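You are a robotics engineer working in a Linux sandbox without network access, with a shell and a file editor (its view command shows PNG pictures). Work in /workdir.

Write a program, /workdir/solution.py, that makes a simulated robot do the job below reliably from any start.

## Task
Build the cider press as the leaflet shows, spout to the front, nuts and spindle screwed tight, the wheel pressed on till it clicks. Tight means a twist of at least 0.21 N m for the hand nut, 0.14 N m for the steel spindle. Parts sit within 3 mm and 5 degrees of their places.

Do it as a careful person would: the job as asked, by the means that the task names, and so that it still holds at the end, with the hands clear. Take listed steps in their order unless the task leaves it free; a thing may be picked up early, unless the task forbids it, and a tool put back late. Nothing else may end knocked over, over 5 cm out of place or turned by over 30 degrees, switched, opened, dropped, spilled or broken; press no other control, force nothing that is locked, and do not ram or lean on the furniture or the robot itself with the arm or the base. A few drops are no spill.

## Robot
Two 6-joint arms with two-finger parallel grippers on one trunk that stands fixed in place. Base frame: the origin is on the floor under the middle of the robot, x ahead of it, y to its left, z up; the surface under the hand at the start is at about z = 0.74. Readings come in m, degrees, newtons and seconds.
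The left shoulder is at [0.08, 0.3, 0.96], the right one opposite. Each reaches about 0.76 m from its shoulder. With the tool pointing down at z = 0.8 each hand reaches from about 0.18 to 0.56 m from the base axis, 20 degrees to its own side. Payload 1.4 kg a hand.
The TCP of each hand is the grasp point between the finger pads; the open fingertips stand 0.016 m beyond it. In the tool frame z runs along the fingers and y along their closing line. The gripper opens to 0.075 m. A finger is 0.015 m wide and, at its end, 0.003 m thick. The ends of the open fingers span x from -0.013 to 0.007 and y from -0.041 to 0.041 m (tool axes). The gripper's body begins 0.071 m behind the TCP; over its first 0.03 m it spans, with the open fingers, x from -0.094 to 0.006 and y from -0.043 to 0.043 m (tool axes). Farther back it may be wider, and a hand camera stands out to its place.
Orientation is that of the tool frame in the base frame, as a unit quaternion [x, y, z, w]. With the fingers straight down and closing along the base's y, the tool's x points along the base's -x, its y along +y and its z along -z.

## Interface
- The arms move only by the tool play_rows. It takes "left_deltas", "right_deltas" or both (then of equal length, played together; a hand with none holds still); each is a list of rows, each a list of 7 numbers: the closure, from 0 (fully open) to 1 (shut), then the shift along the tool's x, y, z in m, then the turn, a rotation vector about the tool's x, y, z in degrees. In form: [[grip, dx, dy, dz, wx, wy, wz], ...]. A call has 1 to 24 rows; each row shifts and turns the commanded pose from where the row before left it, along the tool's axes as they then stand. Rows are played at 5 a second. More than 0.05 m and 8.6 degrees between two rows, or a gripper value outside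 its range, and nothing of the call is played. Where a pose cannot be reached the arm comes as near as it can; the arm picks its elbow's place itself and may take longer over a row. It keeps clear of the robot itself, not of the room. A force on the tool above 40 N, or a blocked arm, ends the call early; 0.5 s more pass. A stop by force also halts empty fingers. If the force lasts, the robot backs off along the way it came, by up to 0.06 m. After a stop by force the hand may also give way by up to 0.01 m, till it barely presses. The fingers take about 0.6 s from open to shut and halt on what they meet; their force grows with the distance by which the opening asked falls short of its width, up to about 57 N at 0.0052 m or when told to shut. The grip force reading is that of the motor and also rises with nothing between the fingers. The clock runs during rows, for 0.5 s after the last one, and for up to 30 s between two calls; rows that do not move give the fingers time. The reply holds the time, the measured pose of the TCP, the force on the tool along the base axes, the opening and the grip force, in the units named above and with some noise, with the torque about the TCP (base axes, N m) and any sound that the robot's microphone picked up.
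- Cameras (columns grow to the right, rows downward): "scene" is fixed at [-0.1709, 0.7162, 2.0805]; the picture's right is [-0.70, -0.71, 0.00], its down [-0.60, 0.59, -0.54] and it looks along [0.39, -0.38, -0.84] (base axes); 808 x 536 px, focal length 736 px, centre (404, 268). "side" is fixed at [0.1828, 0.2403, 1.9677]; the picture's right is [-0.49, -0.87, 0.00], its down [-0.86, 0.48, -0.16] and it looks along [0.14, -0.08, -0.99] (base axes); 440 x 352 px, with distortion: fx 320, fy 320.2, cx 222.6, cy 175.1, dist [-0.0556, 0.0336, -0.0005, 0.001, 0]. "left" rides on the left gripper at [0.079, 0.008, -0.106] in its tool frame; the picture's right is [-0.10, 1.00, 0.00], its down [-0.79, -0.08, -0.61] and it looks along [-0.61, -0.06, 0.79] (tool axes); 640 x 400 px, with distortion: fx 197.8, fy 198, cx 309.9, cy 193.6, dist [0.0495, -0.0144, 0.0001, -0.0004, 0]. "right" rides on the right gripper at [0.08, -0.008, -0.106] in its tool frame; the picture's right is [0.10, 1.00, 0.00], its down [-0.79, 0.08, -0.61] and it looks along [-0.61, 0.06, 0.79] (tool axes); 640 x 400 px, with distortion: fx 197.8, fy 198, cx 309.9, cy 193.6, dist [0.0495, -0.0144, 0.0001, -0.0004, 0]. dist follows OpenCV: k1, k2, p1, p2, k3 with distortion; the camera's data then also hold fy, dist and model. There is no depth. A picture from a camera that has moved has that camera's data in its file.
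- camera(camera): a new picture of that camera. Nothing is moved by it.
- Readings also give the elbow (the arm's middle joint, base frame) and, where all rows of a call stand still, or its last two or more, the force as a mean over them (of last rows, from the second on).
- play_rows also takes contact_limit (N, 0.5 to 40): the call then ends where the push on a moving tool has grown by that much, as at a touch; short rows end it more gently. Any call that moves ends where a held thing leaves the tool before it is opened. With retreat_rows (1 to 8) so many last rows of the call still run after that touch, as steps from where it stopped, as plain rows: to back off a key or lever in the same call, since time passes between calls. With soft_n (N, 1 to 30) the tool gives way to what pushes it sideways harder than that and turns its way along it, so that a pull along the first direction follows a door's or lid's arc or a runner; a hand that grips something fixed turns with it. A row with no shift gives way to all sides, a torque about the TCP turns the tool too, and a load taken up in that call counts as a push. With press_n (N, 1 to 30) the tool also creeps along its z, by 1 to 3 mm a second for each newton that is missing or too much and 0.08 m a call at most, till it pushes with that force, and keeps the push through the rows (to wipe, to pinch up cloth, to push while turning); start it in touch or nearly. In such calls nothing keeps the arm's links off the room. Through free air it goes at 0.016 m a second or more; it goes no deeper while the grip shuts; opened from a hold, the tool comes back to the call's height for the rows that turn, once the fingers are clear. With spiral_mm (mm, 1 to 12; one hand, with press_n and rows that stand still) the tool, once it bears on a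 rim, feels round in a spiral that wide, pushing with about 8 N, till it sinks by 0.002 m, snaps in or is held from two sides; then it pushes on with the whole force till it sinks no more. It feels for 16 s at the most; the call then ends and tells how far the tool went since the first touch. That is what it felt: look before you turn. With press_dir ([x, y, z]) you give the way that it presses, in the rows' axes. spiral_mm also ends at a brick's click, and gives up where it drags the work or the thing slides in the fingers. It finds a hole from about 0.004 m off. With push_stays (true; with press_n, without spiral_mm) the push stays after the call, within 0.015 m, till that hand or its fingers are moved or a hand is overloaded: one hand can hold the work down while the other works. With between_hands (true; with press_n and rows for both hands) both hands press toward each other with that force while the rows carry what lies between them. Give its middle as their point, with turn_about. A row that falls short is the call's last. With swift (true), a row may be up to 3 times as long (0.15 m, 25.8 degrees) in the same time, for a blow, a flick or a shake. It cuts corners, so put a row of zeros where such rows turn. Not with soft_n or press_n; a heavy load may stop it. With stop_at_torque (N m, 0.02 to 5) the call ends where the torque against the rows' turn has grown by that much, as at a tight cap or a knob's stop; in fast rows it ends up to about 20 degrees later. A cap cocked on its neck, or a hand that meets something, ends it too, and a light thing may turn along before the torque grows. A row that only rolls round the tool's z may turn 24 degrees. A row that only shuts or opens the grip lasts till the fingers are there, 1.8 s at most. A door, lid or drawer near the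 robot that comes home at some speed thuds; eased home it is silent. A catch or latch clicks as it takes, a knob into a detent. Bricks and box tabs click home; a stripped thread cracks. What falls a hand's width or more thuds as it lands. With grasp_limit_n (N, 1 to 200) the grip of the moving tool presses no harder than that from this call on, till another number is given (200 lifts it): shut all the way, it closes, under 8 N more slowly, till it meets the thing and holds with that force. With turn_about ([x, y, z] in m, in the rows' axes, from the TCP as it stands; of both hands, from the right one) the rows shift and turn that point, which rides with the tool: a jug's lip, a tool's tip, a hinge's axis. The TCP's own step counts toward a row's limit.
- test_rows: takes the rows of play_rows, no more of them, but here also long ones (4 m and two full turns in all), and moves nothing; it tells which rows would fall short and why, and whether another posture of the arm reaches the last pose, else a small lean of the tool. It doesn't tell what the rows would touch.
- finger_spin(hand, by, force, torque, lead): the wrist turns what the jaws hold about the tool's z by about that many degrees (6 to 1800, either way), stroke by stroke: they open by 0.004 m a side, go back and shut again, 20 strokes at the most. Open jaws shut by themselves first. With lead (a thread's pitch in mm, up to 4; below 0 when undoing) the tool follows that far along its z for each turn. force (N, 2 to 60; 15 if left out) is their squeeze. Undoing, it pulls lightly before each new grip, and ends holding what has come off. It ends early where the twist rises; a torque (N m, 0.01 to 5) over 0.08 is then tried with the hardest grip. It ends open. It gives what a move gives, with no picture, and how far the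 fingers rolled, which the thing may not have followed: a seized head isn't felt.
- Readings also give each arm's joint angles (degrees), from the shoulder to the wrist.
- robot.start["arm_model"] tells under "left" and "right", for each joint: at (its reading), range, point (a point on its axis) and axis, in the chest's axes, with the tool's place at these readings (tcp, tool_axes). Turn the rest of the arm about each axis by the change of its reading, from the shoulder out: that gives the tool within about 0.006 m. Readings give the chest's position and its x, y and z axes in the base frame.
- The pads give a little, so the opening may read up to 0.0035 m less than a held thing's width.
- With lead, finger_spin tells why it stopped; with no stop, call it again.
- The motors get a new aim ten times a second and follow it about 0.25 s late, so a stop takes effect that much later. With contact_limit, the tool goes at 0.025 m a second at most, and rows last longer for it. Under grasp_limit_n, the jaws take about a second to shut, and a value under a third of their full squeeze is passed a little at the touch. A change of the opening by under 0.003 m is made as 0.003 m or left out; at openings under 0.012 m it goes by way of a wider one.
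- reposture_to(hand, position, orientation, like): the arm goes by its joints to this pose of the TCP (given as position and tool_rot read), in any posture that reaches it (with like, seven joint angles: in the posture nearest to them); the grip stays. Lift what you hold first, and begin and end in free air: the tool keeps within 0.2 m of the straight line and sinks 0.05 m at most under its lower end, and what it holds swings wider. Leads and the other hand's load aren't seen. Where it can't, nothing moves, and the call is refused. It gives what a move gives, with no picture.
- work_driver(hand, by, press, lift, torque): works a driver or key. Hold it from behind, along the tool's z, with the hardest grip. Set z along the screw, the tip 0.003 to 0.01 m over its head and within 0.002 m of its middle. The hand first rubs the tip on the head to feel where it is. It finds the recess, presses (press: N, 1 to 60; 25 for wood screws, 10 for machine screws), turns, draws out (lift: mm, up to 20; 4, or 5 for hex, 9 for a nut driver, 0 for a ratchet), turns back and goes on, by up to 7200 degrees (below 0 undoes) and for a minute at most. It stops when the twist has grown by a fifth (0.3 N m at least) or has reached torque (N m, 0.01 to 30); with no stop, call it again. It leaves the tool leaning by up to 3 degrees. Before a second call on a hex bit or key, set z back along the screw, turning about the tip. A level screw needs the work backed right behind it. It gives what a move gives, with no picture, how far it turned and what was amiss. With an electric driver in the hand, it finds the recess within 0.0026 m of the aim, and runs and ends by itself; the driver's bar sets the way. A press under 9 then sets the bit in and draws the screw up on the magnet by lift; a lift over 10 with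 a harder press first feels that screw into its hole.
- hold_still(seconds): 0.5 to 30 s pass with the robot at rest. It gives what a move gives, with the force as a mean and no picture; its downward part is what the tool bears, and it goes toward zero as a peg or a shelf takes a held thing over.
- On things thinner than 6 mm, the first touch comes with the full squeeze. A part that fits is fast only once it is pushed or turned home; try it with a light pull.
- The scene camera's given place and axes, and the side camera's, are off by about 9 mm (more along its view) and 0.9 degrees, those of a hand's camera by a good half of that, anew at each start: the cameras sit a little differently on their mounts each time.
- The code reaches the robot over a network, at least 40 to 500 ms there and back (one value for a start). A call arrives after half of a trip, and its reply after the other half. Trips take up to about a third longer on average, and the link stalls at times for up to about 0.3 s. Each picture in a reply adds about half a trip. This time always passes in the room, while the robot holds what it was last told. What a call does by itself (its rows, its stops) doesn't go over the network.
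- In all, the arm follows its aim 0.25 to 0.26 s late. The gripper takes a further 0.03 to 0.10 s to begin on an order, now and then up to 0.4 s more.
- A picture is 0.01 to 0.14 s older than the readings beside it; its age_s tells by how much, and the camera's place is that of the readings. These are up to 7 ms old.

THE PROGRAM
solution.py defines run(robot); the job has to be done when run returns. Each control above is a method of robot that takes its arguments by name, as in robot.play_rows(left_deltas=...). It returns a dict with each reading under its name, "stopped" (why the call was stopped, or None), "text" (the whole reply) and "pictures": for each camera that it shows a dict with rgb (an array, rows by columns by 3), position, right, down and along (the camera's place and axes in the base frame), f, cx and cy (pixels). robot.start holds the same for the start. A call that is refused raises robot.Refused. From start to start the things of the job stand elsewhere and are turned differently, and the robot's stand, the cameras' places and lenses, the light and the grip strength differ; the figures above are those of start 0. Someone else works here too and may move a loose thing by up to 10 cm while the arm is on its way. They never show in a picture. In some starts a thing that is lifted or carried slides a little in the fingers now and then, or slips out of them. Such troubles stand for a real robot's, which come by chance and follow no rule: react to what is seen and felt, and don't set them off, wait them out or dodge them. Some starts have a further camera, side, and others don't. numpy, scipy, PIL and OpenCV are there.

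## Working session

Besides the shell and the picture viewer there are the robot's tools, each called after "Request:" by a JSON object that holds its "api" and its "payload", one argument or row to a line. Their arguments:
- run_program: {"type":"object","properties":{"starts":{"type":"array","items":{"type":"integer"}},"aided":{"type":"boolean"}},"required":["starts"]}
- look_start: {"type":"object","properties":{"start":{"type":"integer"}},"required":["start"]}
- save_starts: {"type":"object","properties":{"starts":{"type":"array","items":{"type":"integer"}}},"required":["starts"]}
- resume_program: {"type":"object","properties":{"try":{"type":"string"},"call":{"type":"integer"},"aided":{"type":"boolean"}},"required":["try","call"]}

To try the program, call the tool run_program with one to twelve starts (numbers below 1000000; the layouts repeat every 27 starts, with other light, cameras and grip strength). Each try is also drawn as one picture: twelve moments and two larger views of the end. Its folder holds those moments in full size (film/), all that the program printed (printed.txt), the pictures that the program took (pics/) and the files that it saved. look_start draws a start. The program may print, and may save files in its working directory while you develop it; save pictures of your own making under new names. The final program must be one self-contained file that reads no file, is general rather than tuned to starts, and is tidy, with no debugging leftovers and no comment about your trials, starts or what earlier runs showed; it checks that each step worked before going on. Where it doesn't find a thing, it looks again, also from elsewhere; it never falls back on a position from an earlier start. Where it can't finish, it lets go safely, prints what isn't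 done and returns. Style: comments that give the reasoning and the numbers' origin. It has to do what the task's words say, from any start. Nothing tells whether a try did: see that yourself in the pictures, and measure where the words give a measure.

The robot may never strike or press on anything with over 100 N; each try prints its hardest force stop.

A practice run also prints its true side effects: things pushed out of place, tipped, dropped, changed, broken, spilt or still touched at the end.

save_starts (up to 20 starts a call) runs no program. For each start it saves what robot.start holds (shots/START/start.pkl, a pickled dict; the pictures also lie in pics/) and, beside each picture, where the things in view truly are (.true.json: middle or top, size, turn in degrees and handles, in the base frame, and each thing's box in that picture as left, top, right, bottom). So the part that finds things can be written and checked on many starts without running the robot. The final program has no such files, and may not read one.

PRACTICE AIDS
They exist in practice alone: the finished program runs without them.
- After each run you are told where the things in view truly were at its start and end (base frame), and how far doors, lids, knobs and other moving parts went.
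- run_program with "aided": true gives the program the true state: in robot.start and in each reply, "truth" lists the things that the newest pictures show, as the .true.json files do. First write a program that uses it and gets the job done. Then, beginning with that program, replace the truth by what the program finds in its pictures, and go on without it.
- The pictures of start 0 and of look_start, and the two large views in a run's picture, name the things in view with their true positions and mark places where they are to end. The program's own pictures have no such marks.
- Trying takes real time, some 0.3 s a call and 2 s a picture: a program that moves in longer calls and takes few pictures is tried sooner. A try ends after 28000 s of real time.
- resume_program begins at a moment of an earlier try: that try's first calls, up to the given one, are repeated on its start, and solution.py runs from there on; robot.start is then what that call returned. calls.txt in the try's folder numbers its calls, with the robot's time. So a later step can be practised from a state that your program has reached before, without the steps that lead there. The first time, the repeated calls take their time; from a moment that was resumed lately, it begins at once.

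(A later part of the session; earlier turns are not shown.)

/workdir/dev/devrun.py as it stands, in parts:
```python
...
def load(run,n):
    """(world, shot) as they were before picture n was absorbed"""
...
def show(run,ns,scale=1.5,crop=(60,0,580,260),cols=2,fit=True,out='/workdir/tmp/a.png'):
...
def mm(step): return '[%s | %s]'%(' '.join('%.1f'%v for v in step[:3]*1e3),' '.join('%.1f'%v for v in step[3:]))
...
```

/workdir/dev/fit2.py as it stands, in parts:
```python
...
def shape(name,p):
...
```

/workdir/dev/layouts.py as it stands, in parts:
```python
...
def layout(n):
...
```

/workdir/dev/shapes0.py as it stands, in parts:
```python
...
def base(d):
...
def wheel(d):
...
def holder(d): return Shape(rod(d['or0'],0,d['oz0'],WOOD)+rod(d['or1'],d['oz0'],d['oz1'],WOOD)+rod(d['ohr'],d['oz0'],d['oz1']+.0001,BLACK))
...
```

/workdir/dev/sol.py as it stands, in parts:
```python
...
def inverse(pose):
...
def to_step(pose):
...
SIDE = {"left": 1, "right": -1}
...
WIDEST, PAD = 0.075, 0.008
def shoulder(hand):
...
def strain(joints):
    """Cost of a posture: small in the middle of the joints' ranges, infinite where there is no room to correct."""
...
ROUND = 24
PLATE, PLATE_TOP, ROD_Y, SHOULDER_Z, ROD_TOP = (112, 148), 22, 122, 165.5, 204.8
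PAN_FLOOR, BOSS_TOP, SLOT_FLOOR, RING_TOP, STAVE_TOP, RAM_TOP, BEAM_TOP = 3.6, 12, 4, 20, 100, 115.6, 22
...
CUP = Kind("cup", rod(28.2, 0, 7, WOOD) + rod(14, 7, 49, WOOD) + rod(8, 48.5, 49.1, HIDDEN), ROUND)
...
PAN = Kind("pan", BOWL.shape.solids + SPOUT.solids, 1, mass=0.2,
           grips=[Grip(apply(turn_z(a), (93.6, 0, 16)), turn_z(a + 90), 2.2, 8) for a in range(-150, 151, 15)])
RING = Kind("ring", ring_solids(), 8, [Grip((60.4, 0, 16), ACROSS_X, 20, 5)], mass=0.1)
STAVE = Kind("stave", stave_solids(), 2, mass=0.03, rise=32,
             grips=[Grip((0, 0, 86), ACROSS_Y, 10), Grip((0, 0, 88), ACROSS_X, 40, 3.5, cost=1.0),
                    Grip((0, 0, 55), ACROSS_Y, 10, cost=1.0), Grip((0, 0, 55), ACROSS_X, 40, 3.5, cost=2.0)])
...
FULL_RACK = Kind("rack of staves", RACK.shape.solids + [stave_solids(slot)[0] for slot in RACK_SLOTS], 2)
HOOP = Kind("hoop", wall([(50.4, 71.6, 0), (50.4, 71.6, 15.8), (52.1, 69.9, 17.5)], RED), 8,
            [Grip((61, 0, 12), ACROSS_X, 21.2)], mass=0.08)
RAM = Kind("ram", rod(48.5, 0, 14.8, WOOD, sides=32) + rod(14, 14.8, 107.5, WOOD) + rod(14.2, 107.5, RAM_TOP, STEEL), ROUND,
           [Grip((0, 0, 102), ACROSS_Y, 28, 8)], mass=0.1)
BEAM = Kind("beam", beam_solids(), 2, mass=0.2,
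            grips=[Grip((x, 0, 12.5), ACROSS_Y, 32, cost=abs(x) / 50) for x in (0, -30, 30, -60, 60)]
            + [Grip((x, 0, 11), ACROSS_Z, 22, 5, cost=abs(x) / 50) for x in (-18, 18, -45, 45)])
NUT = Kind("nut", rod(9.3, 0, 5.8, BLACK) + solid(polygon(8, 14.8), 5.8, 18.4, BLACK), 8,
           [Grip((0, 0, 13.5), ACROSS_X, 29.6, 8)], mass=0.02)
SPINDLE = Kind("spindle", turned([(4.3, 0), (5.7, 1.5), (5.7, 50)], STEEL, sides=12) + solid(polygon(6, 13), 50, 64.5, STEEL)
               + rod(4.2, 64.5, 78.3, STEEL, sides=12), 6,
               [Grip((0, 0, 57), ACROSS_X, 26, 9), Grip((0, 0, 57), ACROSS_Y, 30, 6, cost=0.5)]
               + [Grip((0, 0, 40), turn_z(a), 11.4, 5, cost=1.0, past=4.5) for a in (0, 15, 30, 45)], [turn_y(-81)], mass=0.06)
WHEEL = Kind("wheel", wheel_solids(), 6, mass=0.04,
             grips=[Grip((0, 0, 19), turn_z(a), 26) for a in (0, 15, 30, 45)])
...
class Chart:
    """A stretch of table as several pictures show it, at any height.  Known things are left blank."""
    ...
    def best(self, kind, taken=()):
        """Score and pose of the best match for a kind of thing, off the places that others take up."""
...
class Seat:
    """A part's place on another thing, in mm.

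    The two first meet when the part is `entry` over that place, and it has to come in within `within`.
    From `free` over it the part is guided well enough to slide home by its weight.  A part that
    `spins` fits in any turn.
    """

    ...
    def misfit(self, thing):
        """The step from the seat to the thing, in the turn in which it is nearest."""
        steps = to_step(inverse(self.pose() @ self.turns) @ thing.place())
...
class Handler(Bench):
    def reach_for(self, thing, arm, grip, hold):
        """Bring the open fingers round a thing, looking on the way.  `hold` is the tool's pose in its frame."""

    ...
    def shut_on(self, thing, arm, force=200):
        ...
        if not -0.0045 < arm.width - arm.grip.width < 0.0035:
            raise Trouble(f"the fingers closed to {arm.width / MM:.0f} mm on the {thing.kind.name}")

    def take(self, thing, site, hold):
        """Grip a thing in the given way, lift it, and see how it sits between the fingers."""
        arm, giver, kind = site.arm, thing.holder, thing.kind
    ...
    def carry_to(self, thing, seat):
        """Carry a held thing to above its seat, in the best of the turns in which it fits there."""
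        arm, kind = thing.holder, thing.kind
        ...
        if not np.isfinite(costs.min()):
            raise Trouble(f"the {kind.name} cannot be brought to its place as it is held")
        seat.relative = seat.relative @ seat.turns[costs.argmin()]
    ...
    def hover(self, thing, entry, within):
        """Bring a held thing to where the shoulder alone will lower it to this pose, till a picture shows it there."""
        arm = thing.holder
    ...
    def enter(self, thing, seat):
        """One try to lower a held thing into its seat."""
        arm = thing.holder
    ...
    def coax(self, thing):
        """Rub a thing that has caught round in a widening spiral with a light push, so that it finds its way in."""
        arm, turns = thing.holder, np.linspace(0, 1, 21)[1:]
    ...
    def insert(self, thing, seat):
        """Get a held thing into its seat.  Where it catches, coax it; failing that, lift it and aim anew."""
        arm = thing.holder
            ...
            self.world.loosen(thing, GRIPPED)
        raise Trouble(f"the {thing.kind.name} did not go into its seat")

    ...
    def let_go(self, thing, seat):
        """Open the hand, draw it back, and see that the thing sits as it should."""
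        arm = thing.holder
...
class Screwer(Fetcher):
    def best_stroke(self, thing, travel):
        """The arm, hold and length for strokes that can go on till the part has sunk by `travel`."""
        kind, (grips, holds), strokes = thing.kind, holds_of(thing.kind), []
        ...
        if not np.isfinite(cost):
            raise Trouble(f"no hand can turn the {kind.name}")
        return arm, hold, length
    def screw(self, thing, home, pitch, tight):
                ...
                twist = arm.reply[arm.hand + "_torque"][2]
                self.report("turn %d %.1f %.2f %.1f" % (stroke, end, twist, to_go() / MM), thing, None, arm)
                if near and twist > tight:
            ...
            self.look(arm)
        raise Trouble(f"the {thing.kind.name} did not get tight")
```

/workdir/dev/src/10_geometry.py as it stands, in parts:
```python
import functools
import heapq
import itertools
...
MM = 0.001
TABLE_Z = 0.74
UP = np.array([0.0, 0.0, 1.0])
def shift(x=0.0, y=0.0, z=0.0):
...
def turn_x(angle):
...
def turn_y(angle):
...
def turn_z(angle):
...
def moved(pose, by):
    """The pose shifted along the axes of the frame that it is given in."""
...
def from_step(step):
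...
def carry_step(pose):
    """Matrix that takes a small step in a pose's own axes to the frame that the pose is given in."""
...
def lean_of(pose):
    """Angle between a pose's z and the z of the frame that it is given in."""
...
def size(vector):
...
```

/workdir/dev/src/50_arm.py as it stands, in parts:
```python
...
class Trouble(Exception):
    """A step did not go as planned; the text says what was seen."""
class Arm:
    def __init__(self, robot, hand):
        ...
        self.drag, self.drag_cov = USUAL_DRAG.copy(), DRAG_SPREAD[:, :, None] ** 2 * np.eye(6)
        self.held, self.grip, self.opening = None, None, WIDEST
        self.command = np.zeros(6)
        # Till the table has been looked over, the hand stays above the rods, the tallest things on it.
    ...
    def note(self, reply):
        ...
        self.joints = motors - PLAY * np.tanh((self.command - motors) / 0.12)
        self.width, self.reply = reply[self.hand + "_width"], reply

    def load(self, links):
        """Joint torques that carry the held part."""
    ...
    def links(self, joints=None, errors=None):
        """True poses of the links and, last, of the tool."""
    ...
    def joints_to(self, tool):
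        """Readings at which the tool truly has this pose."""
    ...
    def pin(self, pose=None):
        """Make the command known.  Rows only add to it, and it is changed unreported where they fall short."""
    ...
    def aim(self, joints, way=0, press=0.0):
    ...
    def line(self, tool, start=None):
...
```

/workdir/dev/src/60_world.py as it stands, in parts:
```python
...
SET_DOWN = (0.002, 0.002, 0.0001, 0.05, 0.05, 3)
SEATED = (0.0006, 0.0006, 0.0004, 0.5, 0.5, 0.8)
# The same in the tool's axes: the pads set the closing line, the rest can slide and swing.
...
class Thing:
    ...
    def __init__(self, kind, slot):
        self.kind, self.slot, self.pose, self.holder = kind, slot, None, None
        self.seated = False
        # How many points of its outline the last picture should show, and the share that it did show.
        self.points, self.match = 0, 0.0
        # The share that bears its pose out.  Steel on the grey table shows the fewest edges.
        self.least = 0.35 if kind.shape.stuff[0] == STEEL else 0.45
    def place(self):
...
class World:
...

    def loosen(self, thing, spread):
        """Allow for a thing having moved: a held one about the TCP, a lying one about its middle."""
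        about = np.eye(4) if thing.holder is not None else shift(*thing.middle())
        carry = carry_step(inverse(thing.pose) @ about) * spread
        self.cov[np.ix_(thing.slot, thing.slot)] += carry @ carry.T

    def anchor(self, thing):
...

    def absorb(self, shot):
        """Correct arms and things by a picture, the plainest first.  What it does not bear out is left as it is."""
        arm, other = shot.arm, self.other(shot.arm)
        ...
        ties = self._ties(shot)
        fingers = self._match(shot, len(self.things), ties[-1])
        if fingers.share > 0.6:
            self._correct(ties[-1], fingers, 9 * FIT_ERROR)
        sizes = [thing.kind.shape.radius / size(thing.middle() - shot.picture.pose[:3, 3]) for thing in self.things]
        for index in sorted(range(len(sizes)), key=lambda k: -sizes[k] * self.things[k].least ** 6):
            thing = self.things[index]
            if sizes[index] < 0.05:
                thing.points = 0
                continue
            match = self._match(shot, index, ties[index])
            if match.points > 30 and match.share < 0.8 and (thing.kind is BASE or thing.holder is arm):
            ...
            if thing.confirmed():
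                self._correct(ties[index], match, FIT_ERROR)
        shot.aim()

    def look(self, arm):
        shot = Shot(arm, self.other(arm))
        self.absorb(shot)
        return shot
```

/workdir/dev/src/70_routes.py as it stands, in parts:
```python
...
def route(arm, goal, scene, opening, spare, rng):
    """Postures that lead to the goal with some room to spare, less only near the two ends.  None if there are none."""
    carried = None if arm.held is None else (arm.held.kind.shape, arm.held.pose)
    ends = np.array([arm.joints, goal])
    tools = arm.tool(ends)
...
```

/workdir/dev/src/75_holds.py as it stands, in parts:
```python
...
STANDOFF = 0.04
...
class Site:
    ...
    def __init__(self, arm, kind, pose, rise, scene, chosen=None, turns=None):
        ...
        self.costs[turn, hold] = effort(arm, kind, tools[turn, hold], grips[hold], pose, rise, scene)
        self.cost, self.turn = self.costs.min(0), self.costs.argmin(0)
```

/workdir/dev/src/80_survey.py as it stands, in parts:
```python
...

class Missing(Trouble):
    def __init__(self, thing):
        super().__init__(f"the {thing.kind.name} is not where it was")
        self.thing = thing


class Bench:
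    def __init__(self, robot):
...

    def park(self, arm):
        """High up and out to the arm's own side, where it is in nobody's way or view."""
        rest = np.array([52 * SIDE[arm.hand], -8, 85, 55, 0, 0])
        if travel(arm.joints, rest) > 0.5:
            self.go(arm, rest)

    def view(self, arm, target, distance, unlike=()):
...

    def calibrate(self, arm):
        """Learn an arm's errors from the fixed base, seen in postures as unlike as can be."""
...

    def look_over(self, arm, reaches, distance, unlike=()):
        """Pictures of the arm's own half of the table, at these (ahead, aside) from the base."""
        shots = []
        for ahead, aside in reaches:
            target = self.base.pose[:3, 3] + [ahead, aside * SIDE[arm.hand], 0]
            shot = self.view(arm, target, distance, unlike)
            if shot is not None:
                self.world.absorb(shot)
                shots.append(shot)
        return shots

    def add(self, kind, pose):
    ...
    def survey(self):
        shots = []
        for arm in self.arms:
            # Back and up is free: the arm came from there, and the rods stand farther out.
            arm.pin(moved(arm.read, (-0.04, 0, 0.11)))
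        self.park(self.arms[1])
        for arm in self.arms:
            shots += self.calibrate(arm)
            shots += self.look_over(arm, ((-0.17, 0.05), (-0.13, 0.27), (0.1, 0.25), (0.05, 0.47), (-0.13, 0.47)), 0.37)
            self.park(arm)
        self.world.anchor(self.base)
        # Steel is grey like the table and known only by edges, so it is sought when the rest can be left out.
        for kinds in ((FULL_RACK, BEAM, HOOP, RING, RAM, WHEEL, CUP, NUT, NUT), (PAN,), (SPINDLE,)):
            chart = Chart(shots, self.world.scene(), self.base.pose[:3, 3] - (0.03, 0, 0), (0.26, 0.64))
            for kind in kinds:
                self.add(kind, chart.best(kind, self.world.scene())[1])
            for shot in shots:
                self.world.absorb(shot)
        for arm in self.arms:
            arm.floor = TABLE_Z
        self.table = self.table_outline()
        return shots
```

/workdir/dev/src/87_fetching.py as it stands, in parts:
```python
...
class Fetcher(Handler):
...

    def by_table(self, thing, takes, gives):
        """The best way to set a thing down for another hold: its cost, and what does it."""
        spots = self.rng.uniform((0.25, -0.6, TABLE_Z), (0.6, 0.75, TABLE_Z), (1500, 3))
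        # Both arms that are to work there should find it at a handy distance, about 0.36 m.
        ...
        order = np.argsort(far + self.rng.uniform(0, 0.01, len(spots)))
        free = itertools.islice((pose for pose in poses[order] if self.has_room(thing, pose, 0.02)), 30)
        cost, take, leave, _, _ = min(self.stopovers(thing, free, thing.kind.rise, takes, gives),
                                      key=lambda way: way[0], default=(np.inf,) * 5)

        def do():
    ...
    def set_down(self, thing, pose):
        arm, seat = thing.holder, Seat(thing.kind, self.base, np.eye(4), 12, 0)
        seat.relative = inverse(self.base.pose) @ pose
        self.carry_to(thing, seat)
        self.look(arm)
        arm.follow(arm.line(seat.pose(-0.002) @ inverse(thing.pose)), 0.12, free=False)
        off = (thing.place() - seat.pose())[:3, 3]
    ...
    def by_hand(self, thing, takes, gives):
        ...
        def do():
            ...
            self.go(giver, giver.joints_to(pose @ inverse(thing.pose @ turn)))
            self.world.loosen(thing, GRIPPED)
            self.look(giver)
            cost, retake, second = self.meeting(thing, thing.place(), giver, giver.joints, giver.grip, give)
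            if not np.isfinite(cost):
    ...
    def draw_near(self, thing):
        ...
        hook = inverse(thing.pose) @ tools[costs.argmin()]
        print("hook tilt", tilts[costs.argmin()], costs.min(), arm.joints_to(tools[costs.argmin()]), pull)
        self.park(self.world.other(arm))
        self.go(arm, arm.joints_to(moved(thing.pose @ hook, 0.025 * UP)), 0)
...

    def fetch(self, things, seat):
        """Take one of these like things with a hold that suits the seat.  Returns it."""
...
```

View /workdir/runs/033_start0/film.png

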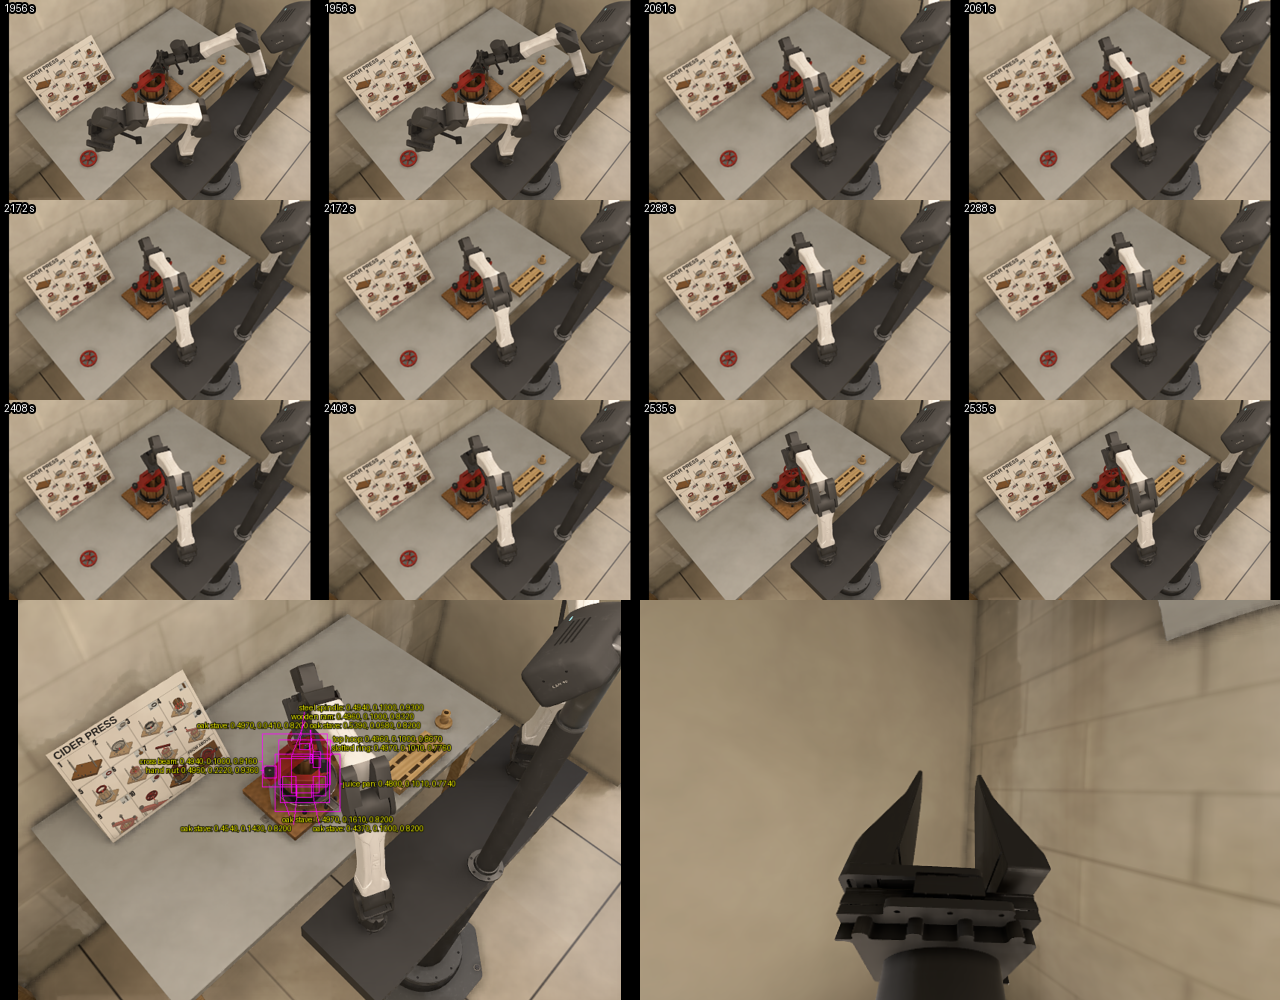

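```bash
cd /workdir/dev; cat sh.py; python - <<'EOF'
from devrun import *
w,s=load('033_start0',1375);print(s.arm.reply['heard']);print(s.arm.reply['text'][:300])
b=pickle.load(open('/workdir/runs/033_start0/snap/wheel.pkl','rb'))
for t in b.world.things:
    print(t.kind.name,mm(to_step(inverse(b.base.pose)@t.pose)))
EOF
python sh.py 033_start0 1352 1355 1373 1382 -s 2.4 -c 180 60 440 260
```

```text
from devrun import *
VERBOSE[0]=0
import argparse
p=argparse.ArgumentParser();p.add_argument('run');p.add_argument('ns',type=int,nargs='+');p.add_argument('-s',type=float,default=1.5);p.add_argument('-c',type=int,nargs=4,default=(60,0,580,260));p.add_argument('-n',type=int,default=2);p.add_argument('--raw',action='store_true');p.add_argument('--nofit',action='store_true')
a=p.parse_args()
if a.raw:
    from montage import montage
    ims=[cv2.resize(cv2.imread(picfile(a.run,n))[a.c[1]:a.c[3],a.c[0]:a.c[2]],None,fx=a.s,fy=a.s,interpolation=cv2.INTER_CUBIC) for n in a.ns]
    cv2.imwrite('/workdir/tmp/a.png',montage(ims,a.n,labels=a.ns))
else: show(a.run,a.ns,a.s,a.c,a.n,not a.nofit)
snap
t: 2526.2
left_position: [0.4875, 0.1042, 0.9763]
left_tool_rot: [0.189, 0.939, -0.075, 0.278]
left_force: [0.4, -1.2, 19.8]
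left_mean force: [1.19, -1.57, 19.77]
left_torque: [0.13, -0.16, 0.08]
left_width: 0.0246
left_finger_force: 56.7
left_joint angles: [24.0, 22.8, 0.0, 81.6, 42.2, 88.5, 1.6]
l
base [-0.0 0.0 0.0 | 0.0 0.0 0.0]
rack [-171.0 -286.3 0.2 | -0.0 0.0 90.0]
stave [-42.0 42.1 29.1 | -1.6 2.5 45.7]
stave [1.5 -59.0 29.8 | 0.1 -0.1 0.2]
stave [-58.4 0.2 29.7 | -0.4 0.2 90.4]
stave [43.6 -41.9 29.8 | 0.0 0.1 44.9]
stave [3.3 61.0 29.0 | 2.7 0.0 -179.1]
stave [-40.5 -41.4 26.2 | -0.3 -0.4 134.8]
stave [61.3 0.7 30.0 | 0.1 -0.0 89.7]
stave [44.1 43.3 30.0 | -0.3 -0.0 134.8]
beam [-1.0 -0.1 165.0 | 0.2 -0.2 -90.0]
hoop [1.1 0.3 117.7 | -0.0 0.1 -0.1]
ring [1.5 0.9 25.5 | -0.0 0.2 0.2]
ram [0.3 -0.2 34.4 | 0.3 -0.1 73.3]
wheel [-1.3 0.2 217.3 | 0.1 -0.3 -53.8]
cup [-135.3 -485.6 0.3 | -0.0 0.1 -0.0]
nut [-0.2 -122.0 187.4 | -0.7 0.4 160.2]
nut [0.1 122.3 187.3 | 0.2 -0.9 -1.0]
pan [0.6 1.4 22.4 | -0.0 0.2 0.1]
spindle [-0.7 0.5 150.6 | -1.7 0.3 -143.7]
```

View /workdir/tmp/a.png

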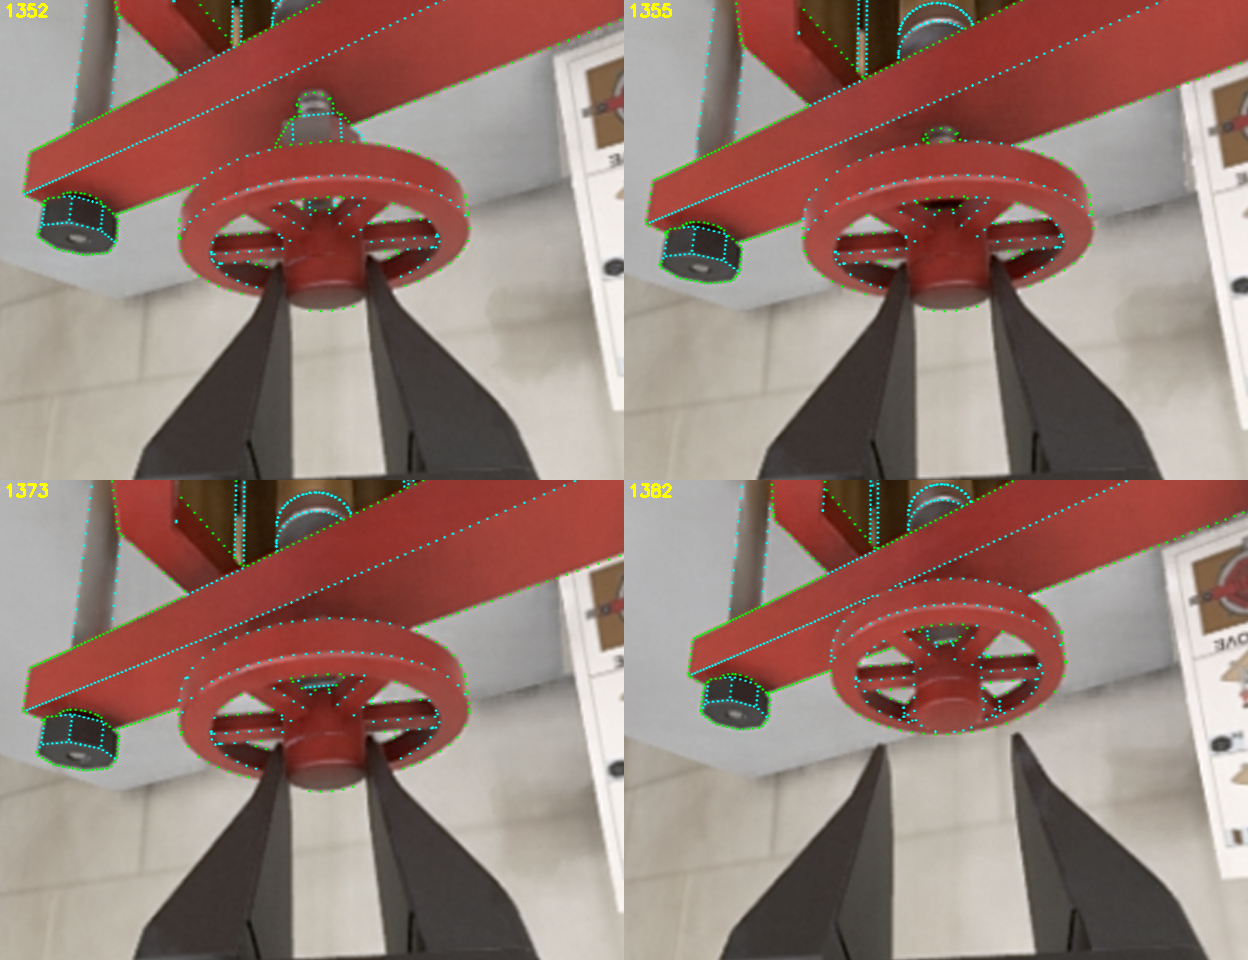

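Request:
{"api": "save_starts", "payload": {
  "starts": [27,38,42,52]
}}

```text
shots/27: start.pkl, pics/000_scene.true.json, pics/000_right.true.json, pics/000_left.true.json, pics/000_side.true.json
shots/38: start.pkl, pics/000_scene.true.json, pics/000_right.true.json, pics/000_left.true.json, pics/000_side.true.json
shots/42: start.pkl, pics/000_scene.true.json, pics/000_right.true.json, pics/000_left.true.json, pics/000_side.true.json
shots/52: start.pkl, pics/000_scene.true.json, pics/000_right.true.json, pics/000_left.true.json, pics/000_side.true.json
```

```bash
cd /workdir
cat dev/ideal.py; cat dev/layouts.py | head -30
```

```text
"""Ideal worlds from the truth of the 27 layouts, for planner tests."""
from devrun import *
from layouts import layout
class Dummy:
    def __init__(s,n): s.start=pickle.load(open(f'/workdir/shots/{n}/start.pkl','rb'))
def ideal(n,cls=None):
    L=layout(n);b=(cls or Bench)(Dummy(n));w=b.world
    p=np.array(L['juice pan'][0]['centre'][:2])-[0,.0165];B=p+[.105,-.305]
    b.base.pose=shift(*B,TABLE_Z);b.add(PAN,shift(*p,TABLE_Z)@turn_z(-90))
    at=lambda t,dy=0:shift(*t['centre'][:2],TABLE_Z)@turn_z(t['yaw']+dy)
    S=L['oak stave'];c=np.mean([t['centre'][:2] for t in S],0);b.add(FULL_RACK,shift(*c,TABLE_Z)@turn_z(S[0]['yaw']))
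    for k,nm in((BEAM,'cross beam'),(HOOP,'top hoop'),(RING,'slotted ring'),(RAM,'wooden ram'),(NUT,'hand nut')):
        for t in L.get(nm,[]): b.add(k,at(t))
    for t in L.get('steel spindle',[]):
        q=turn_z(t['yaw'])@SPINDLE.rests[0];b.add(SPINDLE,moved(q,np.r_[t['centre'][:2],TABLE_Z]-apply(q,SPINDLE.shape.middle)*[1,1,0]))
    b.add(WHEEL,shift(B[0]-.06,B[1]+.514,TABLE_Z))
    for a in b.arms: a.floor=TABLE_Z;a.joints=np.array([52*SIDE[a.hand],-8,85,55,0,0.])
    return b
import json,glob,numpy as np
def layout(n):
    T={}
    for f in sorted(glob.glob(f'/workdir/shots/{n}/pics/*.true.json')):
        for t in json.load(open(f))['things']:
            T[(t['name'],tuple(t['centre']))]=t
    L={}
    for (k,_),t in T.items(): L.setdefault(k,[]).append(t)
    return L
if __name__=='__main__':
  d=lambda p:'%3.0f/%3.0f'%(100*np.hypot(p[0]-.06,p[1]-.3),100*np.hypot(p[0]-.06,p[1]+.3))
  print('n  base xy       base    pan     ring    beam    yaw  hoop    ram     spind   stave(far from L, far from R) yaw nuts')
  for n in range(27):
    L=layout(n);p=np.array(L['juice pan'][0]['centre'][:2])-[0,.0165];b=p+[.105,-.305]
    g=lambda k:d(L[k][0]['centre']) if k in L else '   -   '
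    S=np.array([t['centre'] for t in L['oak stave']])
    print('%2d %.3f %.3f'%(n,*b),d(b),d(p),g('slotted ring'),g('cross beam'),'%4.0f'%L['cross beam'][0]['yaw'],g('top hoop'),g('wooden ram'),g('steel spindle'),'%3.0f %3.0f %4.0f'%(100*np.hypot(S[:,0]-.06,S[:,1]-.3).max(),100*np.hypot(S[:,0]-.06,S[:,1]+.3).max(),L['oak stave'][0]['yaw']),len(S),[d(t['centre']) for t in L.get('hand nut',[])],L['juice pan'][0]['yaw'])
```

```bash
cd /workdir/dev; python - <<'EOF'
from layouts import *
for a,b in ((0,27),(11,38),(15,42),(25,52)):
    for n in (a,b):
        L=layout(n);print(n,[(t['centre'],t['yaw'],t['size']) for t in L.get('steel spindle',[])],[(t['centre'],t['yaw']) for t in L['top hoop']])
EOF
python layouts.py
```

```text
0 [([0.298, -0.366, 0.751], -77.0, [0.026, 0.03, 0.079])] [([0.537, -0.157, 0.749], 26.0)]
27 [([0.298, -0.366, 0.751], -77.0, [0.026, 0.03, 0.079])] [([0.537, -0.157, 0.749], 26.0)]
11 [([0.311, -0.452, 0.749], -68.0, [0.026, 0.03, 0.079])] [([0.724, -0.255, 0.749], 68.0)]
38 [([0.311, -0.452, 0.749], -68.0, [0.026, 0.03, 0.079])] [([0.724, -0.255, 0.749], 68.0)]
15 [([0.438, -0.104, 0.766], -41.0, [0.026, 0.03, 0.079])] [([0.662, -0.195, 0.749], 47.0)]
42 [([0.438, -0.104, 0.766], -41.0, [0.026, 0.03, 0.079])] [([0.662, -0.195, 0.749], 47.0)]
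25 [([0.433, -0.342, 0.753], 75.0, [0.026, 0.03, 0.079])] [([0.684, -0.099, 0.749], 36.0)]
52 [([0.433, -0.342, 0.753], 75.0, [0.026, 0.03, 0.079])] [([0.684, -0.099, 0.749], 36.0)]
n  base xy       base    pan     ring    beam    yaw  hoop    ram     spind   stave(far from L, far from R) yaw nuts
 0 0.495 0.100  48/ 59  35/ 78  56/ 86  33/ 46  -94  66/ 50  77/ 40  71/ 25  64  35  -90 8 [' 37/ 89', ' 33/ 67'] -180.0
 1 0.495 0.150  46/ 63  36/ 82  56/ 89  26/ 52  -88  70/ 58  86/ 54  82/ 39  60  37  -94 8 [' 39/ 94', ' 28/ 68'] -180.0
 2 0.597 0.099  57/ 67  44/ 83  64/ 92  42/ 53  -87  77/ 61  84/ 50  75/ 34  69  43  -92 8 [' 48/ 96', ' 34/ 66'] 180.0
 3 0.495 0.050  50/ 56  33/ 73  54/ 81  36/ 43  -96  69/ 51  90/ 53  79/ 38  70  37  -91 8 [' 32/ 84', ' 29/ 59'] -180.0
 4 0.595 0.050  59/ 64  43/ 78  66/ 97  45/ 50  -89  78/ 57  94/ 58  90/ 48  78  42  -86 8 [' 39/ 86', ' 36/ 62'] -180.0
 5 0.595 0.001  61/ 61  43/ 74  66/ 95  47/ 45  109  83/ 58  95/ 57  93/ 47  79  41  -93 8 [' 37/ 80', ' 40/ 60'] -180.0
 6 0.595 0.100  57/ 67  44/ 83  63/ 93  42/ 53  -96  84/ 72  84/ 54  64/ 49  69  42  -89 8 [' 44/ 93', ' 33/ 66'] -180.0
 7 0.545 0.150  51/ 66  41/ 85  61/ 95  35/ 55  -81  70/ 58  81/ 57  85/ 48  61  45 -103 8 [' 43/ 95', ' 30/ 70'] -180.0
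 8 0.645 0.050  64/ 68  48/ 81  70/ 95  47/ 50   88  87/ 70  97/ 63  82/ 57  80  47  -77 8 [' 45/ 90', ' 41/ 65'] -180.0
 9 0.545 0.100  52/ 63  39/ 80  62/ 93  35/ 51  -92  86/ 69  88/ 56  79/ 39  72  45  -93 8 [' 39/ 91', ' 30/ 66'] -180.0
10 0.641 -0.005  66/ 65  48/ 77  68/ 90  54/ 48   78  87/ 65 100/ 67  97/ 50  83  45  -87 8 [' 46/ 89', ' 44/ 59'] -179.0
11 0.545 0.001  57/ 57  38/ 71  58/ 82  46/ 41 -107  87/ 67  97/ 64  79/ 29  79  42  -98 8 [' 33/ 79', ' 32/ 56'] -180.0
12 0.595 0.100  57/ 67  44/ 83  64/ 92  41/ 52  -99  83/ 74  88/ 56  74/ 35  72  49  -90 8 [' 49/ 97', ' 38/ 68'] -180.0
13 0.595 0.201  54/ 73  48/ 91  72/113  39/ 58  -98  73/ 67  81/ 51  68/ 50  64  47  -89 8 [' 47/ 99', ' 33/ 72'] -180.0
14 0.645 0.050  64/ 68  48/ 81  68/ 94  51/ 51   71  79/ 60  96/ 64  75/ 36  79  47  -90 8 [' 46/ 91', ' 45/ 67'] -180.0
15 0.495 0.050  50/ 56  33/ 73  53/ 85  39/ 42  -94  78/ 61  87/ 55  55/ 43  73  35  -95 8 [' 32/ 82', ' 29/ 58'] -180.0
16 0.595 0.050  59/ 64  43/ 78  64/ 88  47/ 46  -71  82/ 64  97/ 62  75/ 30  77  43  -90 8 [' 39/ 85', ' 39/ 62'] -180.0
17 0.495 0.100  48/ 59  35/ 78  56/ 90  36/ 47  -87  70/ 55  84/ 57  81/ 37  65  35  -85 8 [' 39/ 91', ' 26/ 63'] -180.0
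18 0.595 0.150  56/ 70  46/ 87  64/ 97  41/ 58  -95  81/ 64  88/ 55  85/ 44  64  47  -93 8 [' 48/ 97', ' 33/ 70'] -180.0
19 0.495 0.050  50/ 56  33/ 73  54/ 83  38/ 41  103  79/ 66  88/ 49  86/ 35  72  34  -79 8 [' 33/ 84', ' 31/ 59'] -180.0
20 0.545 0.050  55/ 60  38/ 76  58/ 90  40/ 45  -85  76/ 54  88/ 53  84/ 44  72  39  -99 8 [' 46/ 93', ' 31/ 59'] -180.0
21 0.595 0.100  57/ 67  44/ 83  64/ 94  44/ 53  -85  72/ 58  89/ 58  91/ 51  70  44  -84 8 [' 43/ 91', ' 34/ 65'] -180.0
22 0.595 0.100  57/ 67  44/ 83  61/ 88  42/ 53  -84  80/ 69 100/ 69  81/ 37  69  45  -98 8 [' 40/ 89', ' 36/ 67'] -180.0
23 0.595 0.001  61/ 61  43/ 74  63/ 85  45/ 45  -92  86/ 65  99/ 63  96/ 48  79  41  -97 8 [' 39/ 82', ' 38/ 60'] -180.0
24 0.495 0.150  46/ 63  36/ 82  55/ 92  31/ 49  -96  71/ 67  88/ 61  55/ 44  61  36  -85 8 [' 48/ 99', ' 26/ 68'] -180.0
25 0.595 0.201  54/ 73  48/ 91  68/100  36/ 59  -94  74/ 66  85/ 61  74/ 38  65  50  -97 8 [' 51/103', ' 35/ 75'] -180.0
26 0.495 0.100  48/ 59  35/ 78  57/ 95  34/ 48   86  71/ 54  87/ 51  70/ 23  64  36  -92 8 [' 42/ 93', ' 23/ 61'] -180.0
```

```bash
cd /workdir/dev; grep -h "hover\|left " ../runs/022_start0/printed.txt | head -5; cp -r src src_old6; python - <<'EOF'
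import re
def sub(f,a,b,n=1):
    t=open('src/'+f).read();assert t.count(a)>=1,(f,a);assert n!=1 or t.count(a)==1,(f,a,t.count(a));open('src/'+f,'w').write(t.replace(a,b))
# ---- arm: sounds
sub('50_arm.py',"""        self.held, self.grip, self.opening = None, None, WIDEST
""","""        self.held, self.grip, self.opening, self.sounds = None, None, WIDEST, ""
""")
sub('50_arm.py',"""        self.width, self.reply = reply[self.hand + "_width"], reply
""","""        self.width, self.reply = reply[self.hand + "_width"], reply
        self.sounds += str(reply.get("heard", ""))
""")
# ---- world
sub('60_world.py',"""        self.seated = False
        # How many points of its outline the last picture should show, and the share that it did show.
        self.points, self.match = 0, 0.0
""","""        self.seated, self.lost = False, False
        # How many points of its outline the last picture should show, and the share that it did show.
        self.points, self.match = 0, 0.0
        # In how many pictures running it should have been plain to see, and was not.
        self.misses = 0
""")
sub('60_world.py','''    def loosen(self, thing, spread):
        """Allow for a thing having moved: a held one about the TCP, a lying one about its middle."""
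        about = np.eye(4) if thing.holder is not None else shift(*thing.middle())
        carry = carry_step(inverse(thing.pose) @ about) * spread
        self.cov[np.ix_(thing.slot, thing.slot)] += carry @ carry.T
''','''    def loosen(self, thing, spread, riders=()):
        """Allow for a thing having moved: a held one about the TCP, a lying one about its middle, with its riders."""
        about = np.eye(4) if thing.holder is not None else shift(*thing.middle())
        carry = np.vstack([carry_step(inverse(each.pose) @ about) * spread for each in (thing, *riders)])
        slots = np.concatenate([each.slot for each in (thing, *riders)])
        self.cov[np.ix_(slots, slots)] += carry @ carry.T

    def tie(self, thing, on, off, spread):
        """Take in that a thing sits on another, within `spread` of a place from which it seems to be `off`."""
        tie = np.zeros((6, len(self.cov)))
        tie[:, thing.slot], tie[:, on.slot] = np.eye(6), -carry_step(inverse(thing.pose) @ on.pose)
        gain = self.cov @ tie.T @ np.linalg.inv(tie @ self.cov @ tie.T + np.diag(spread) ** 2)
        self._change(-gain @ off)
        self.cov -= gain @ tie @ self.cov
''')
sub('60_world.py','''    def absorb(self, shot):
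        """Correct arms and things by a picture, the plainest first.  What it does not bear out is left as it is."""''','''    def absorb(self, shot, only=None):
        """Correct arms and things by a picture, the plainest first.  What it does not bear out is left as it is."""''')
sub('60_world.py','''        fingers = self._match(shot, len(self.things), ties[-1])
        if fingers.share > 0.6:
            self._correct(ties[-1], fingers, 9 * FIT_ERROR)
''','''        fingers = self._match(shot, len(self.things), ties[-1])
        if fingers.share > 0.6 and only is None:
            self._correct(ties[-1], fingers, 9 * FIT_ERROR)
''')
sub('60_world.py','''            thing = self.things[index]
            if sizes[index] < 0.05:
''','''            thing = self.things[index]
            if only not in (None, thing):
                continue
            if sizes[index] < 0.05:
''')
sub('60_world.py','''                self._correct(ties[index], match, FIT_ERROR)
        shot.aim()
''','''                self._correct(ties[index], match, FIT_ERROR)
                thing.misses = 0
            elif match.points > 50 and match.share < 0.3:
                thing.misses += 1
        shot.aim()
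''')
# ---- survey
sub('80_survey.py','''class Missing(Trouble):
    def __init__(self, thing):
        super().__init__(f"the {thing.kind.name} is not where it was")
        self.thing = thing


''','''def missing(thing):
    thing.lost = True
    return Trouble(f"the {thing.kind.name} is not where it was")


''')
sub('80_survey.py','''    def calibrate(self, arm):''','''    def get_clear(self, arm):
        """After a mishap: open an empty hand and draw it back, then go straight up till there is room."""
        arm.pin(arm.read)
        tool = arm.tool()
        if arm.held is None and arm.opening == 0:
            arm.set_fingers(arm.width + 0.012)
        if arm.held is None and np.isfinite(strain(arm.joints_to(tool @ shift(z=-STANDOFF)))):
            arm.follow(arm.line(tool := tool @ shift(z=-STANDOFF)), 0.3)
        heights = np.arange(0.03, 0.14, 0.01)
        joints = arm.joints_to(moved(tool, heights[:, None] * UP))
        room = clearance(arm, joints, arm.width, self.obstacles(arm), 0.01, arm.cargo())
        room = np.where(np.isfinite(strain(joints)), np.minimum(room, 1), -np.inf)
        if np.isfinite(room.max()):
            arm.follow(arm.line(arm.tool(joints[room.argmax()])), 0.2, free=False)

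    def views_of(self, target, distance, seen):
        """Pictures of a place from ever new sides, by the nearer arm if it can.  `seen` gathers them."""
        for arm in sorted(self.arms, key=lambda arm: size(target - shoulder(arm.hand)[:3, 3]) + (arm.held is not None)):
            for _ in range(3):
                if size(target - shoulder(arm.hand)[:3, 3]) > 0.85 + distance / 2:
                    break
                self.park(self.world.other(arm))
                shot = self.view(arm, target, distance, [shot.joints for shot in seen if shot.arm is arm])
                if shot is None:
                    break
                self.world.absorb(shot)
                seen.append(shot)
                yield shot

    def confirm(self, thing, seen):
        """Whether one of two close pictures clearly shows a thing where it is thought to be."""
        views = self.views_of(thing.middle(), 0.18 + 0.6 * thing.kind.shape.radius, seen)
        return any(thing.points > 20 and thing.match > thing.least + 0.2 for _ in itertools.islice(views, 2))

    def find(self, thing):
        """Look for a thing: where it was, then round that place, then all over the table."""
        kind, last, shots, wrong = thing.kind, thing.middle(), [], []
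        self.world.loosen(thing, NUDGED)
        found = self.confirm(thing, shots)
        for middle, half in ((last, (0.14, 0.14)), (last, (0.2, 0.2)), self.whole_table()):
            if found:
                break
            thing.seated = False
            if middle is last:
                list(itertools.islice(self.views_of(last * [1, 1, 0] + TABLE_Z * UP, 0.2 + half[0], shots), 2))
            else:
                shots += [shot for arm in self.arms for shot in self.look_over(arm)]
            chart = Chart(shots, self.world.scene([thing]), middle, half)
            for _ in range(3):
                score, pose = chart.best(kind, self.world.scene([thing]) + wrong)
                self.world.put(thing, pose, ROLLING if kind is SPINDLE else SEEN_FROM_AFAR)
                for shot in shots[-6:]:
                    self.world.absorb(shot, thing)
                found = self.confirm(thing, shots)
                self.report("find %s %.2f %s %s" % (kind.name, score, thing.middle().round(3), found), thing, None, self.arms[0])
                if found:
                    break
                wrong.append((kind.shape, pose))
        if not found:
            raise Trouble(f"the {kind.name} was not found")
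        thing.lost, thing.misses = False, 0

    def calibrate(self, arm):''')
sub('80_survey.py','''    def look_over(self, arm, reaches, distance, unlike=()):
        """Pictures of the arm's own half of the table, at these (ahead, aside) from the base."""
        shots = []
        for ahead, aside in reaches:
            target = self.base.pose[:3, 3] + [ahead, aside * SIDE[arm.hand], 0]
            shot = self.view(arm, target, distance, unlike)
            if shot is not None:
                self.world.absorb(shot)
                shots.append(shot)
        return shots
''','''    def whole_table(self):
        """Middle and half sizes of the stretch of table round the base that an arm could reach."""
        return self.base.pose[:3, 3] - (0.03, 0, 0), (0.26, 0.64)

    def look_over(self, arm):
        """Pictures of the arm's own half of the table, each so far ahead of the base and to the side of it."""
        shots = []
        self.park(self.world.other(arm))
        for ahead, aside in ((-0.17, 0.05), (-0.13, 0.27), (0.1, 0.25), (0.05, 0.47), (-0.13, 0.47)):
            shot = self.view(arm, self.base.pose[:3, 3] + [ahead, aside * SIDE[arm.hand], 0], 0.37)
            if shot is not None:
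                self.world.absorb(shot)
                shots.append(shot)
        return shots
''')
t=open('src/80_survey.py').read();i=t.index('        self.park(self.arms[1])\n')
open('src/80_survey.py','w').write(t[:i]+'''        for arm in self.arms:
            self.park(self.world.other(arm))
            shots += self.calibrate(arm) + self.look_over(arm)
        self.world.anchor(self.base)
        # Steel is grey like the table and known only by edges, so it is sought when the rest can be left out.
        for kinds in ((FULL_RACK, BEAM, HOOP, RING, RAM, WHEEL, CUP, NUT, NUT), (PAN,), (SPINDLE,)):
            chart, first = Chart(shots, self.world.scene(), *self.whole_table()), len(self.world.things)
            for kind in kinds:
                self.add(kind, chart.best(kind, self.world.scene())[1])
            borne_out = np.zeros(len(self.world.things))
            for shot in shots:
                self.world.absorb(shot)
                borne_out += [thing.points > 20 and thing.match > thing.least + 0.2 for thing in self.world.things]
            for thing, count in list(zip(self.world.things, borne_out))[first:]:
                thing.lost = count < 2 and thing.kind.grips and thing.kind is not STAVE
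        for thing in self.world.things:
            thing.misses = 0
        for arm in self.arms:
            arm.floor = TABLE_Z
        self.table = self.table_outline()
''')
sub('50_arm.py','''    def load(self, links):''','''    def cargo(self):
        """The held part's shape with its pose in the tool's axes, or None."""
        return self.held and (self.held.kind.shape, self.held.pose)

    def load(self, links):''')
sub('70_routes.py','''    carried = None if arm.held is None else (arm.held.kind.shape, arm.held.pose)
    ends =''','''    carried = arm.cargo()
    ends =''')
sub('70_routes.py','''        carried = None if arm.held is None else (arm.held.kind.shape, arm.held.pose)
        for k in best[clearance(arm, joints[best], arm.opening, scene, extra, carried) > 1]:''','''        for k in best[clearance(arm, joints[best], WIDEST, scene, extra, arm.cargo()) > 1]:''')
sub('75_holds.py','''        self.cost, self.turn = self.costs.min(0), self.costs.argmin(0)''','''        self.cost, self.turn = self.costs.min(0), self.costs.argmin(0)


class InHand:
    """Stands in for the site at which to take a part that is held already."""

    def __init__(self, thing):
        self.arm, kind = thing.holder, thing.kind
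        steps = to_step((thing.pose @ kind.alike[:, None] @ holds_of(kind)[1]).reshape(-1, 4, 4))
        off = (size(steps[:, :3]) + 0.002 * size(steps[:, 3:])).reshape(kind.turns, -1).min(0)
        self.cost = np.where(off == off.min(), 0, np.inf)''')
EOF
cat > src/85_handling.py <<'EOF'
# --------------------------------------------------------------------------------------
# Taking parts and setting them into their seats.
# --------------------------------------------------------------------------------------

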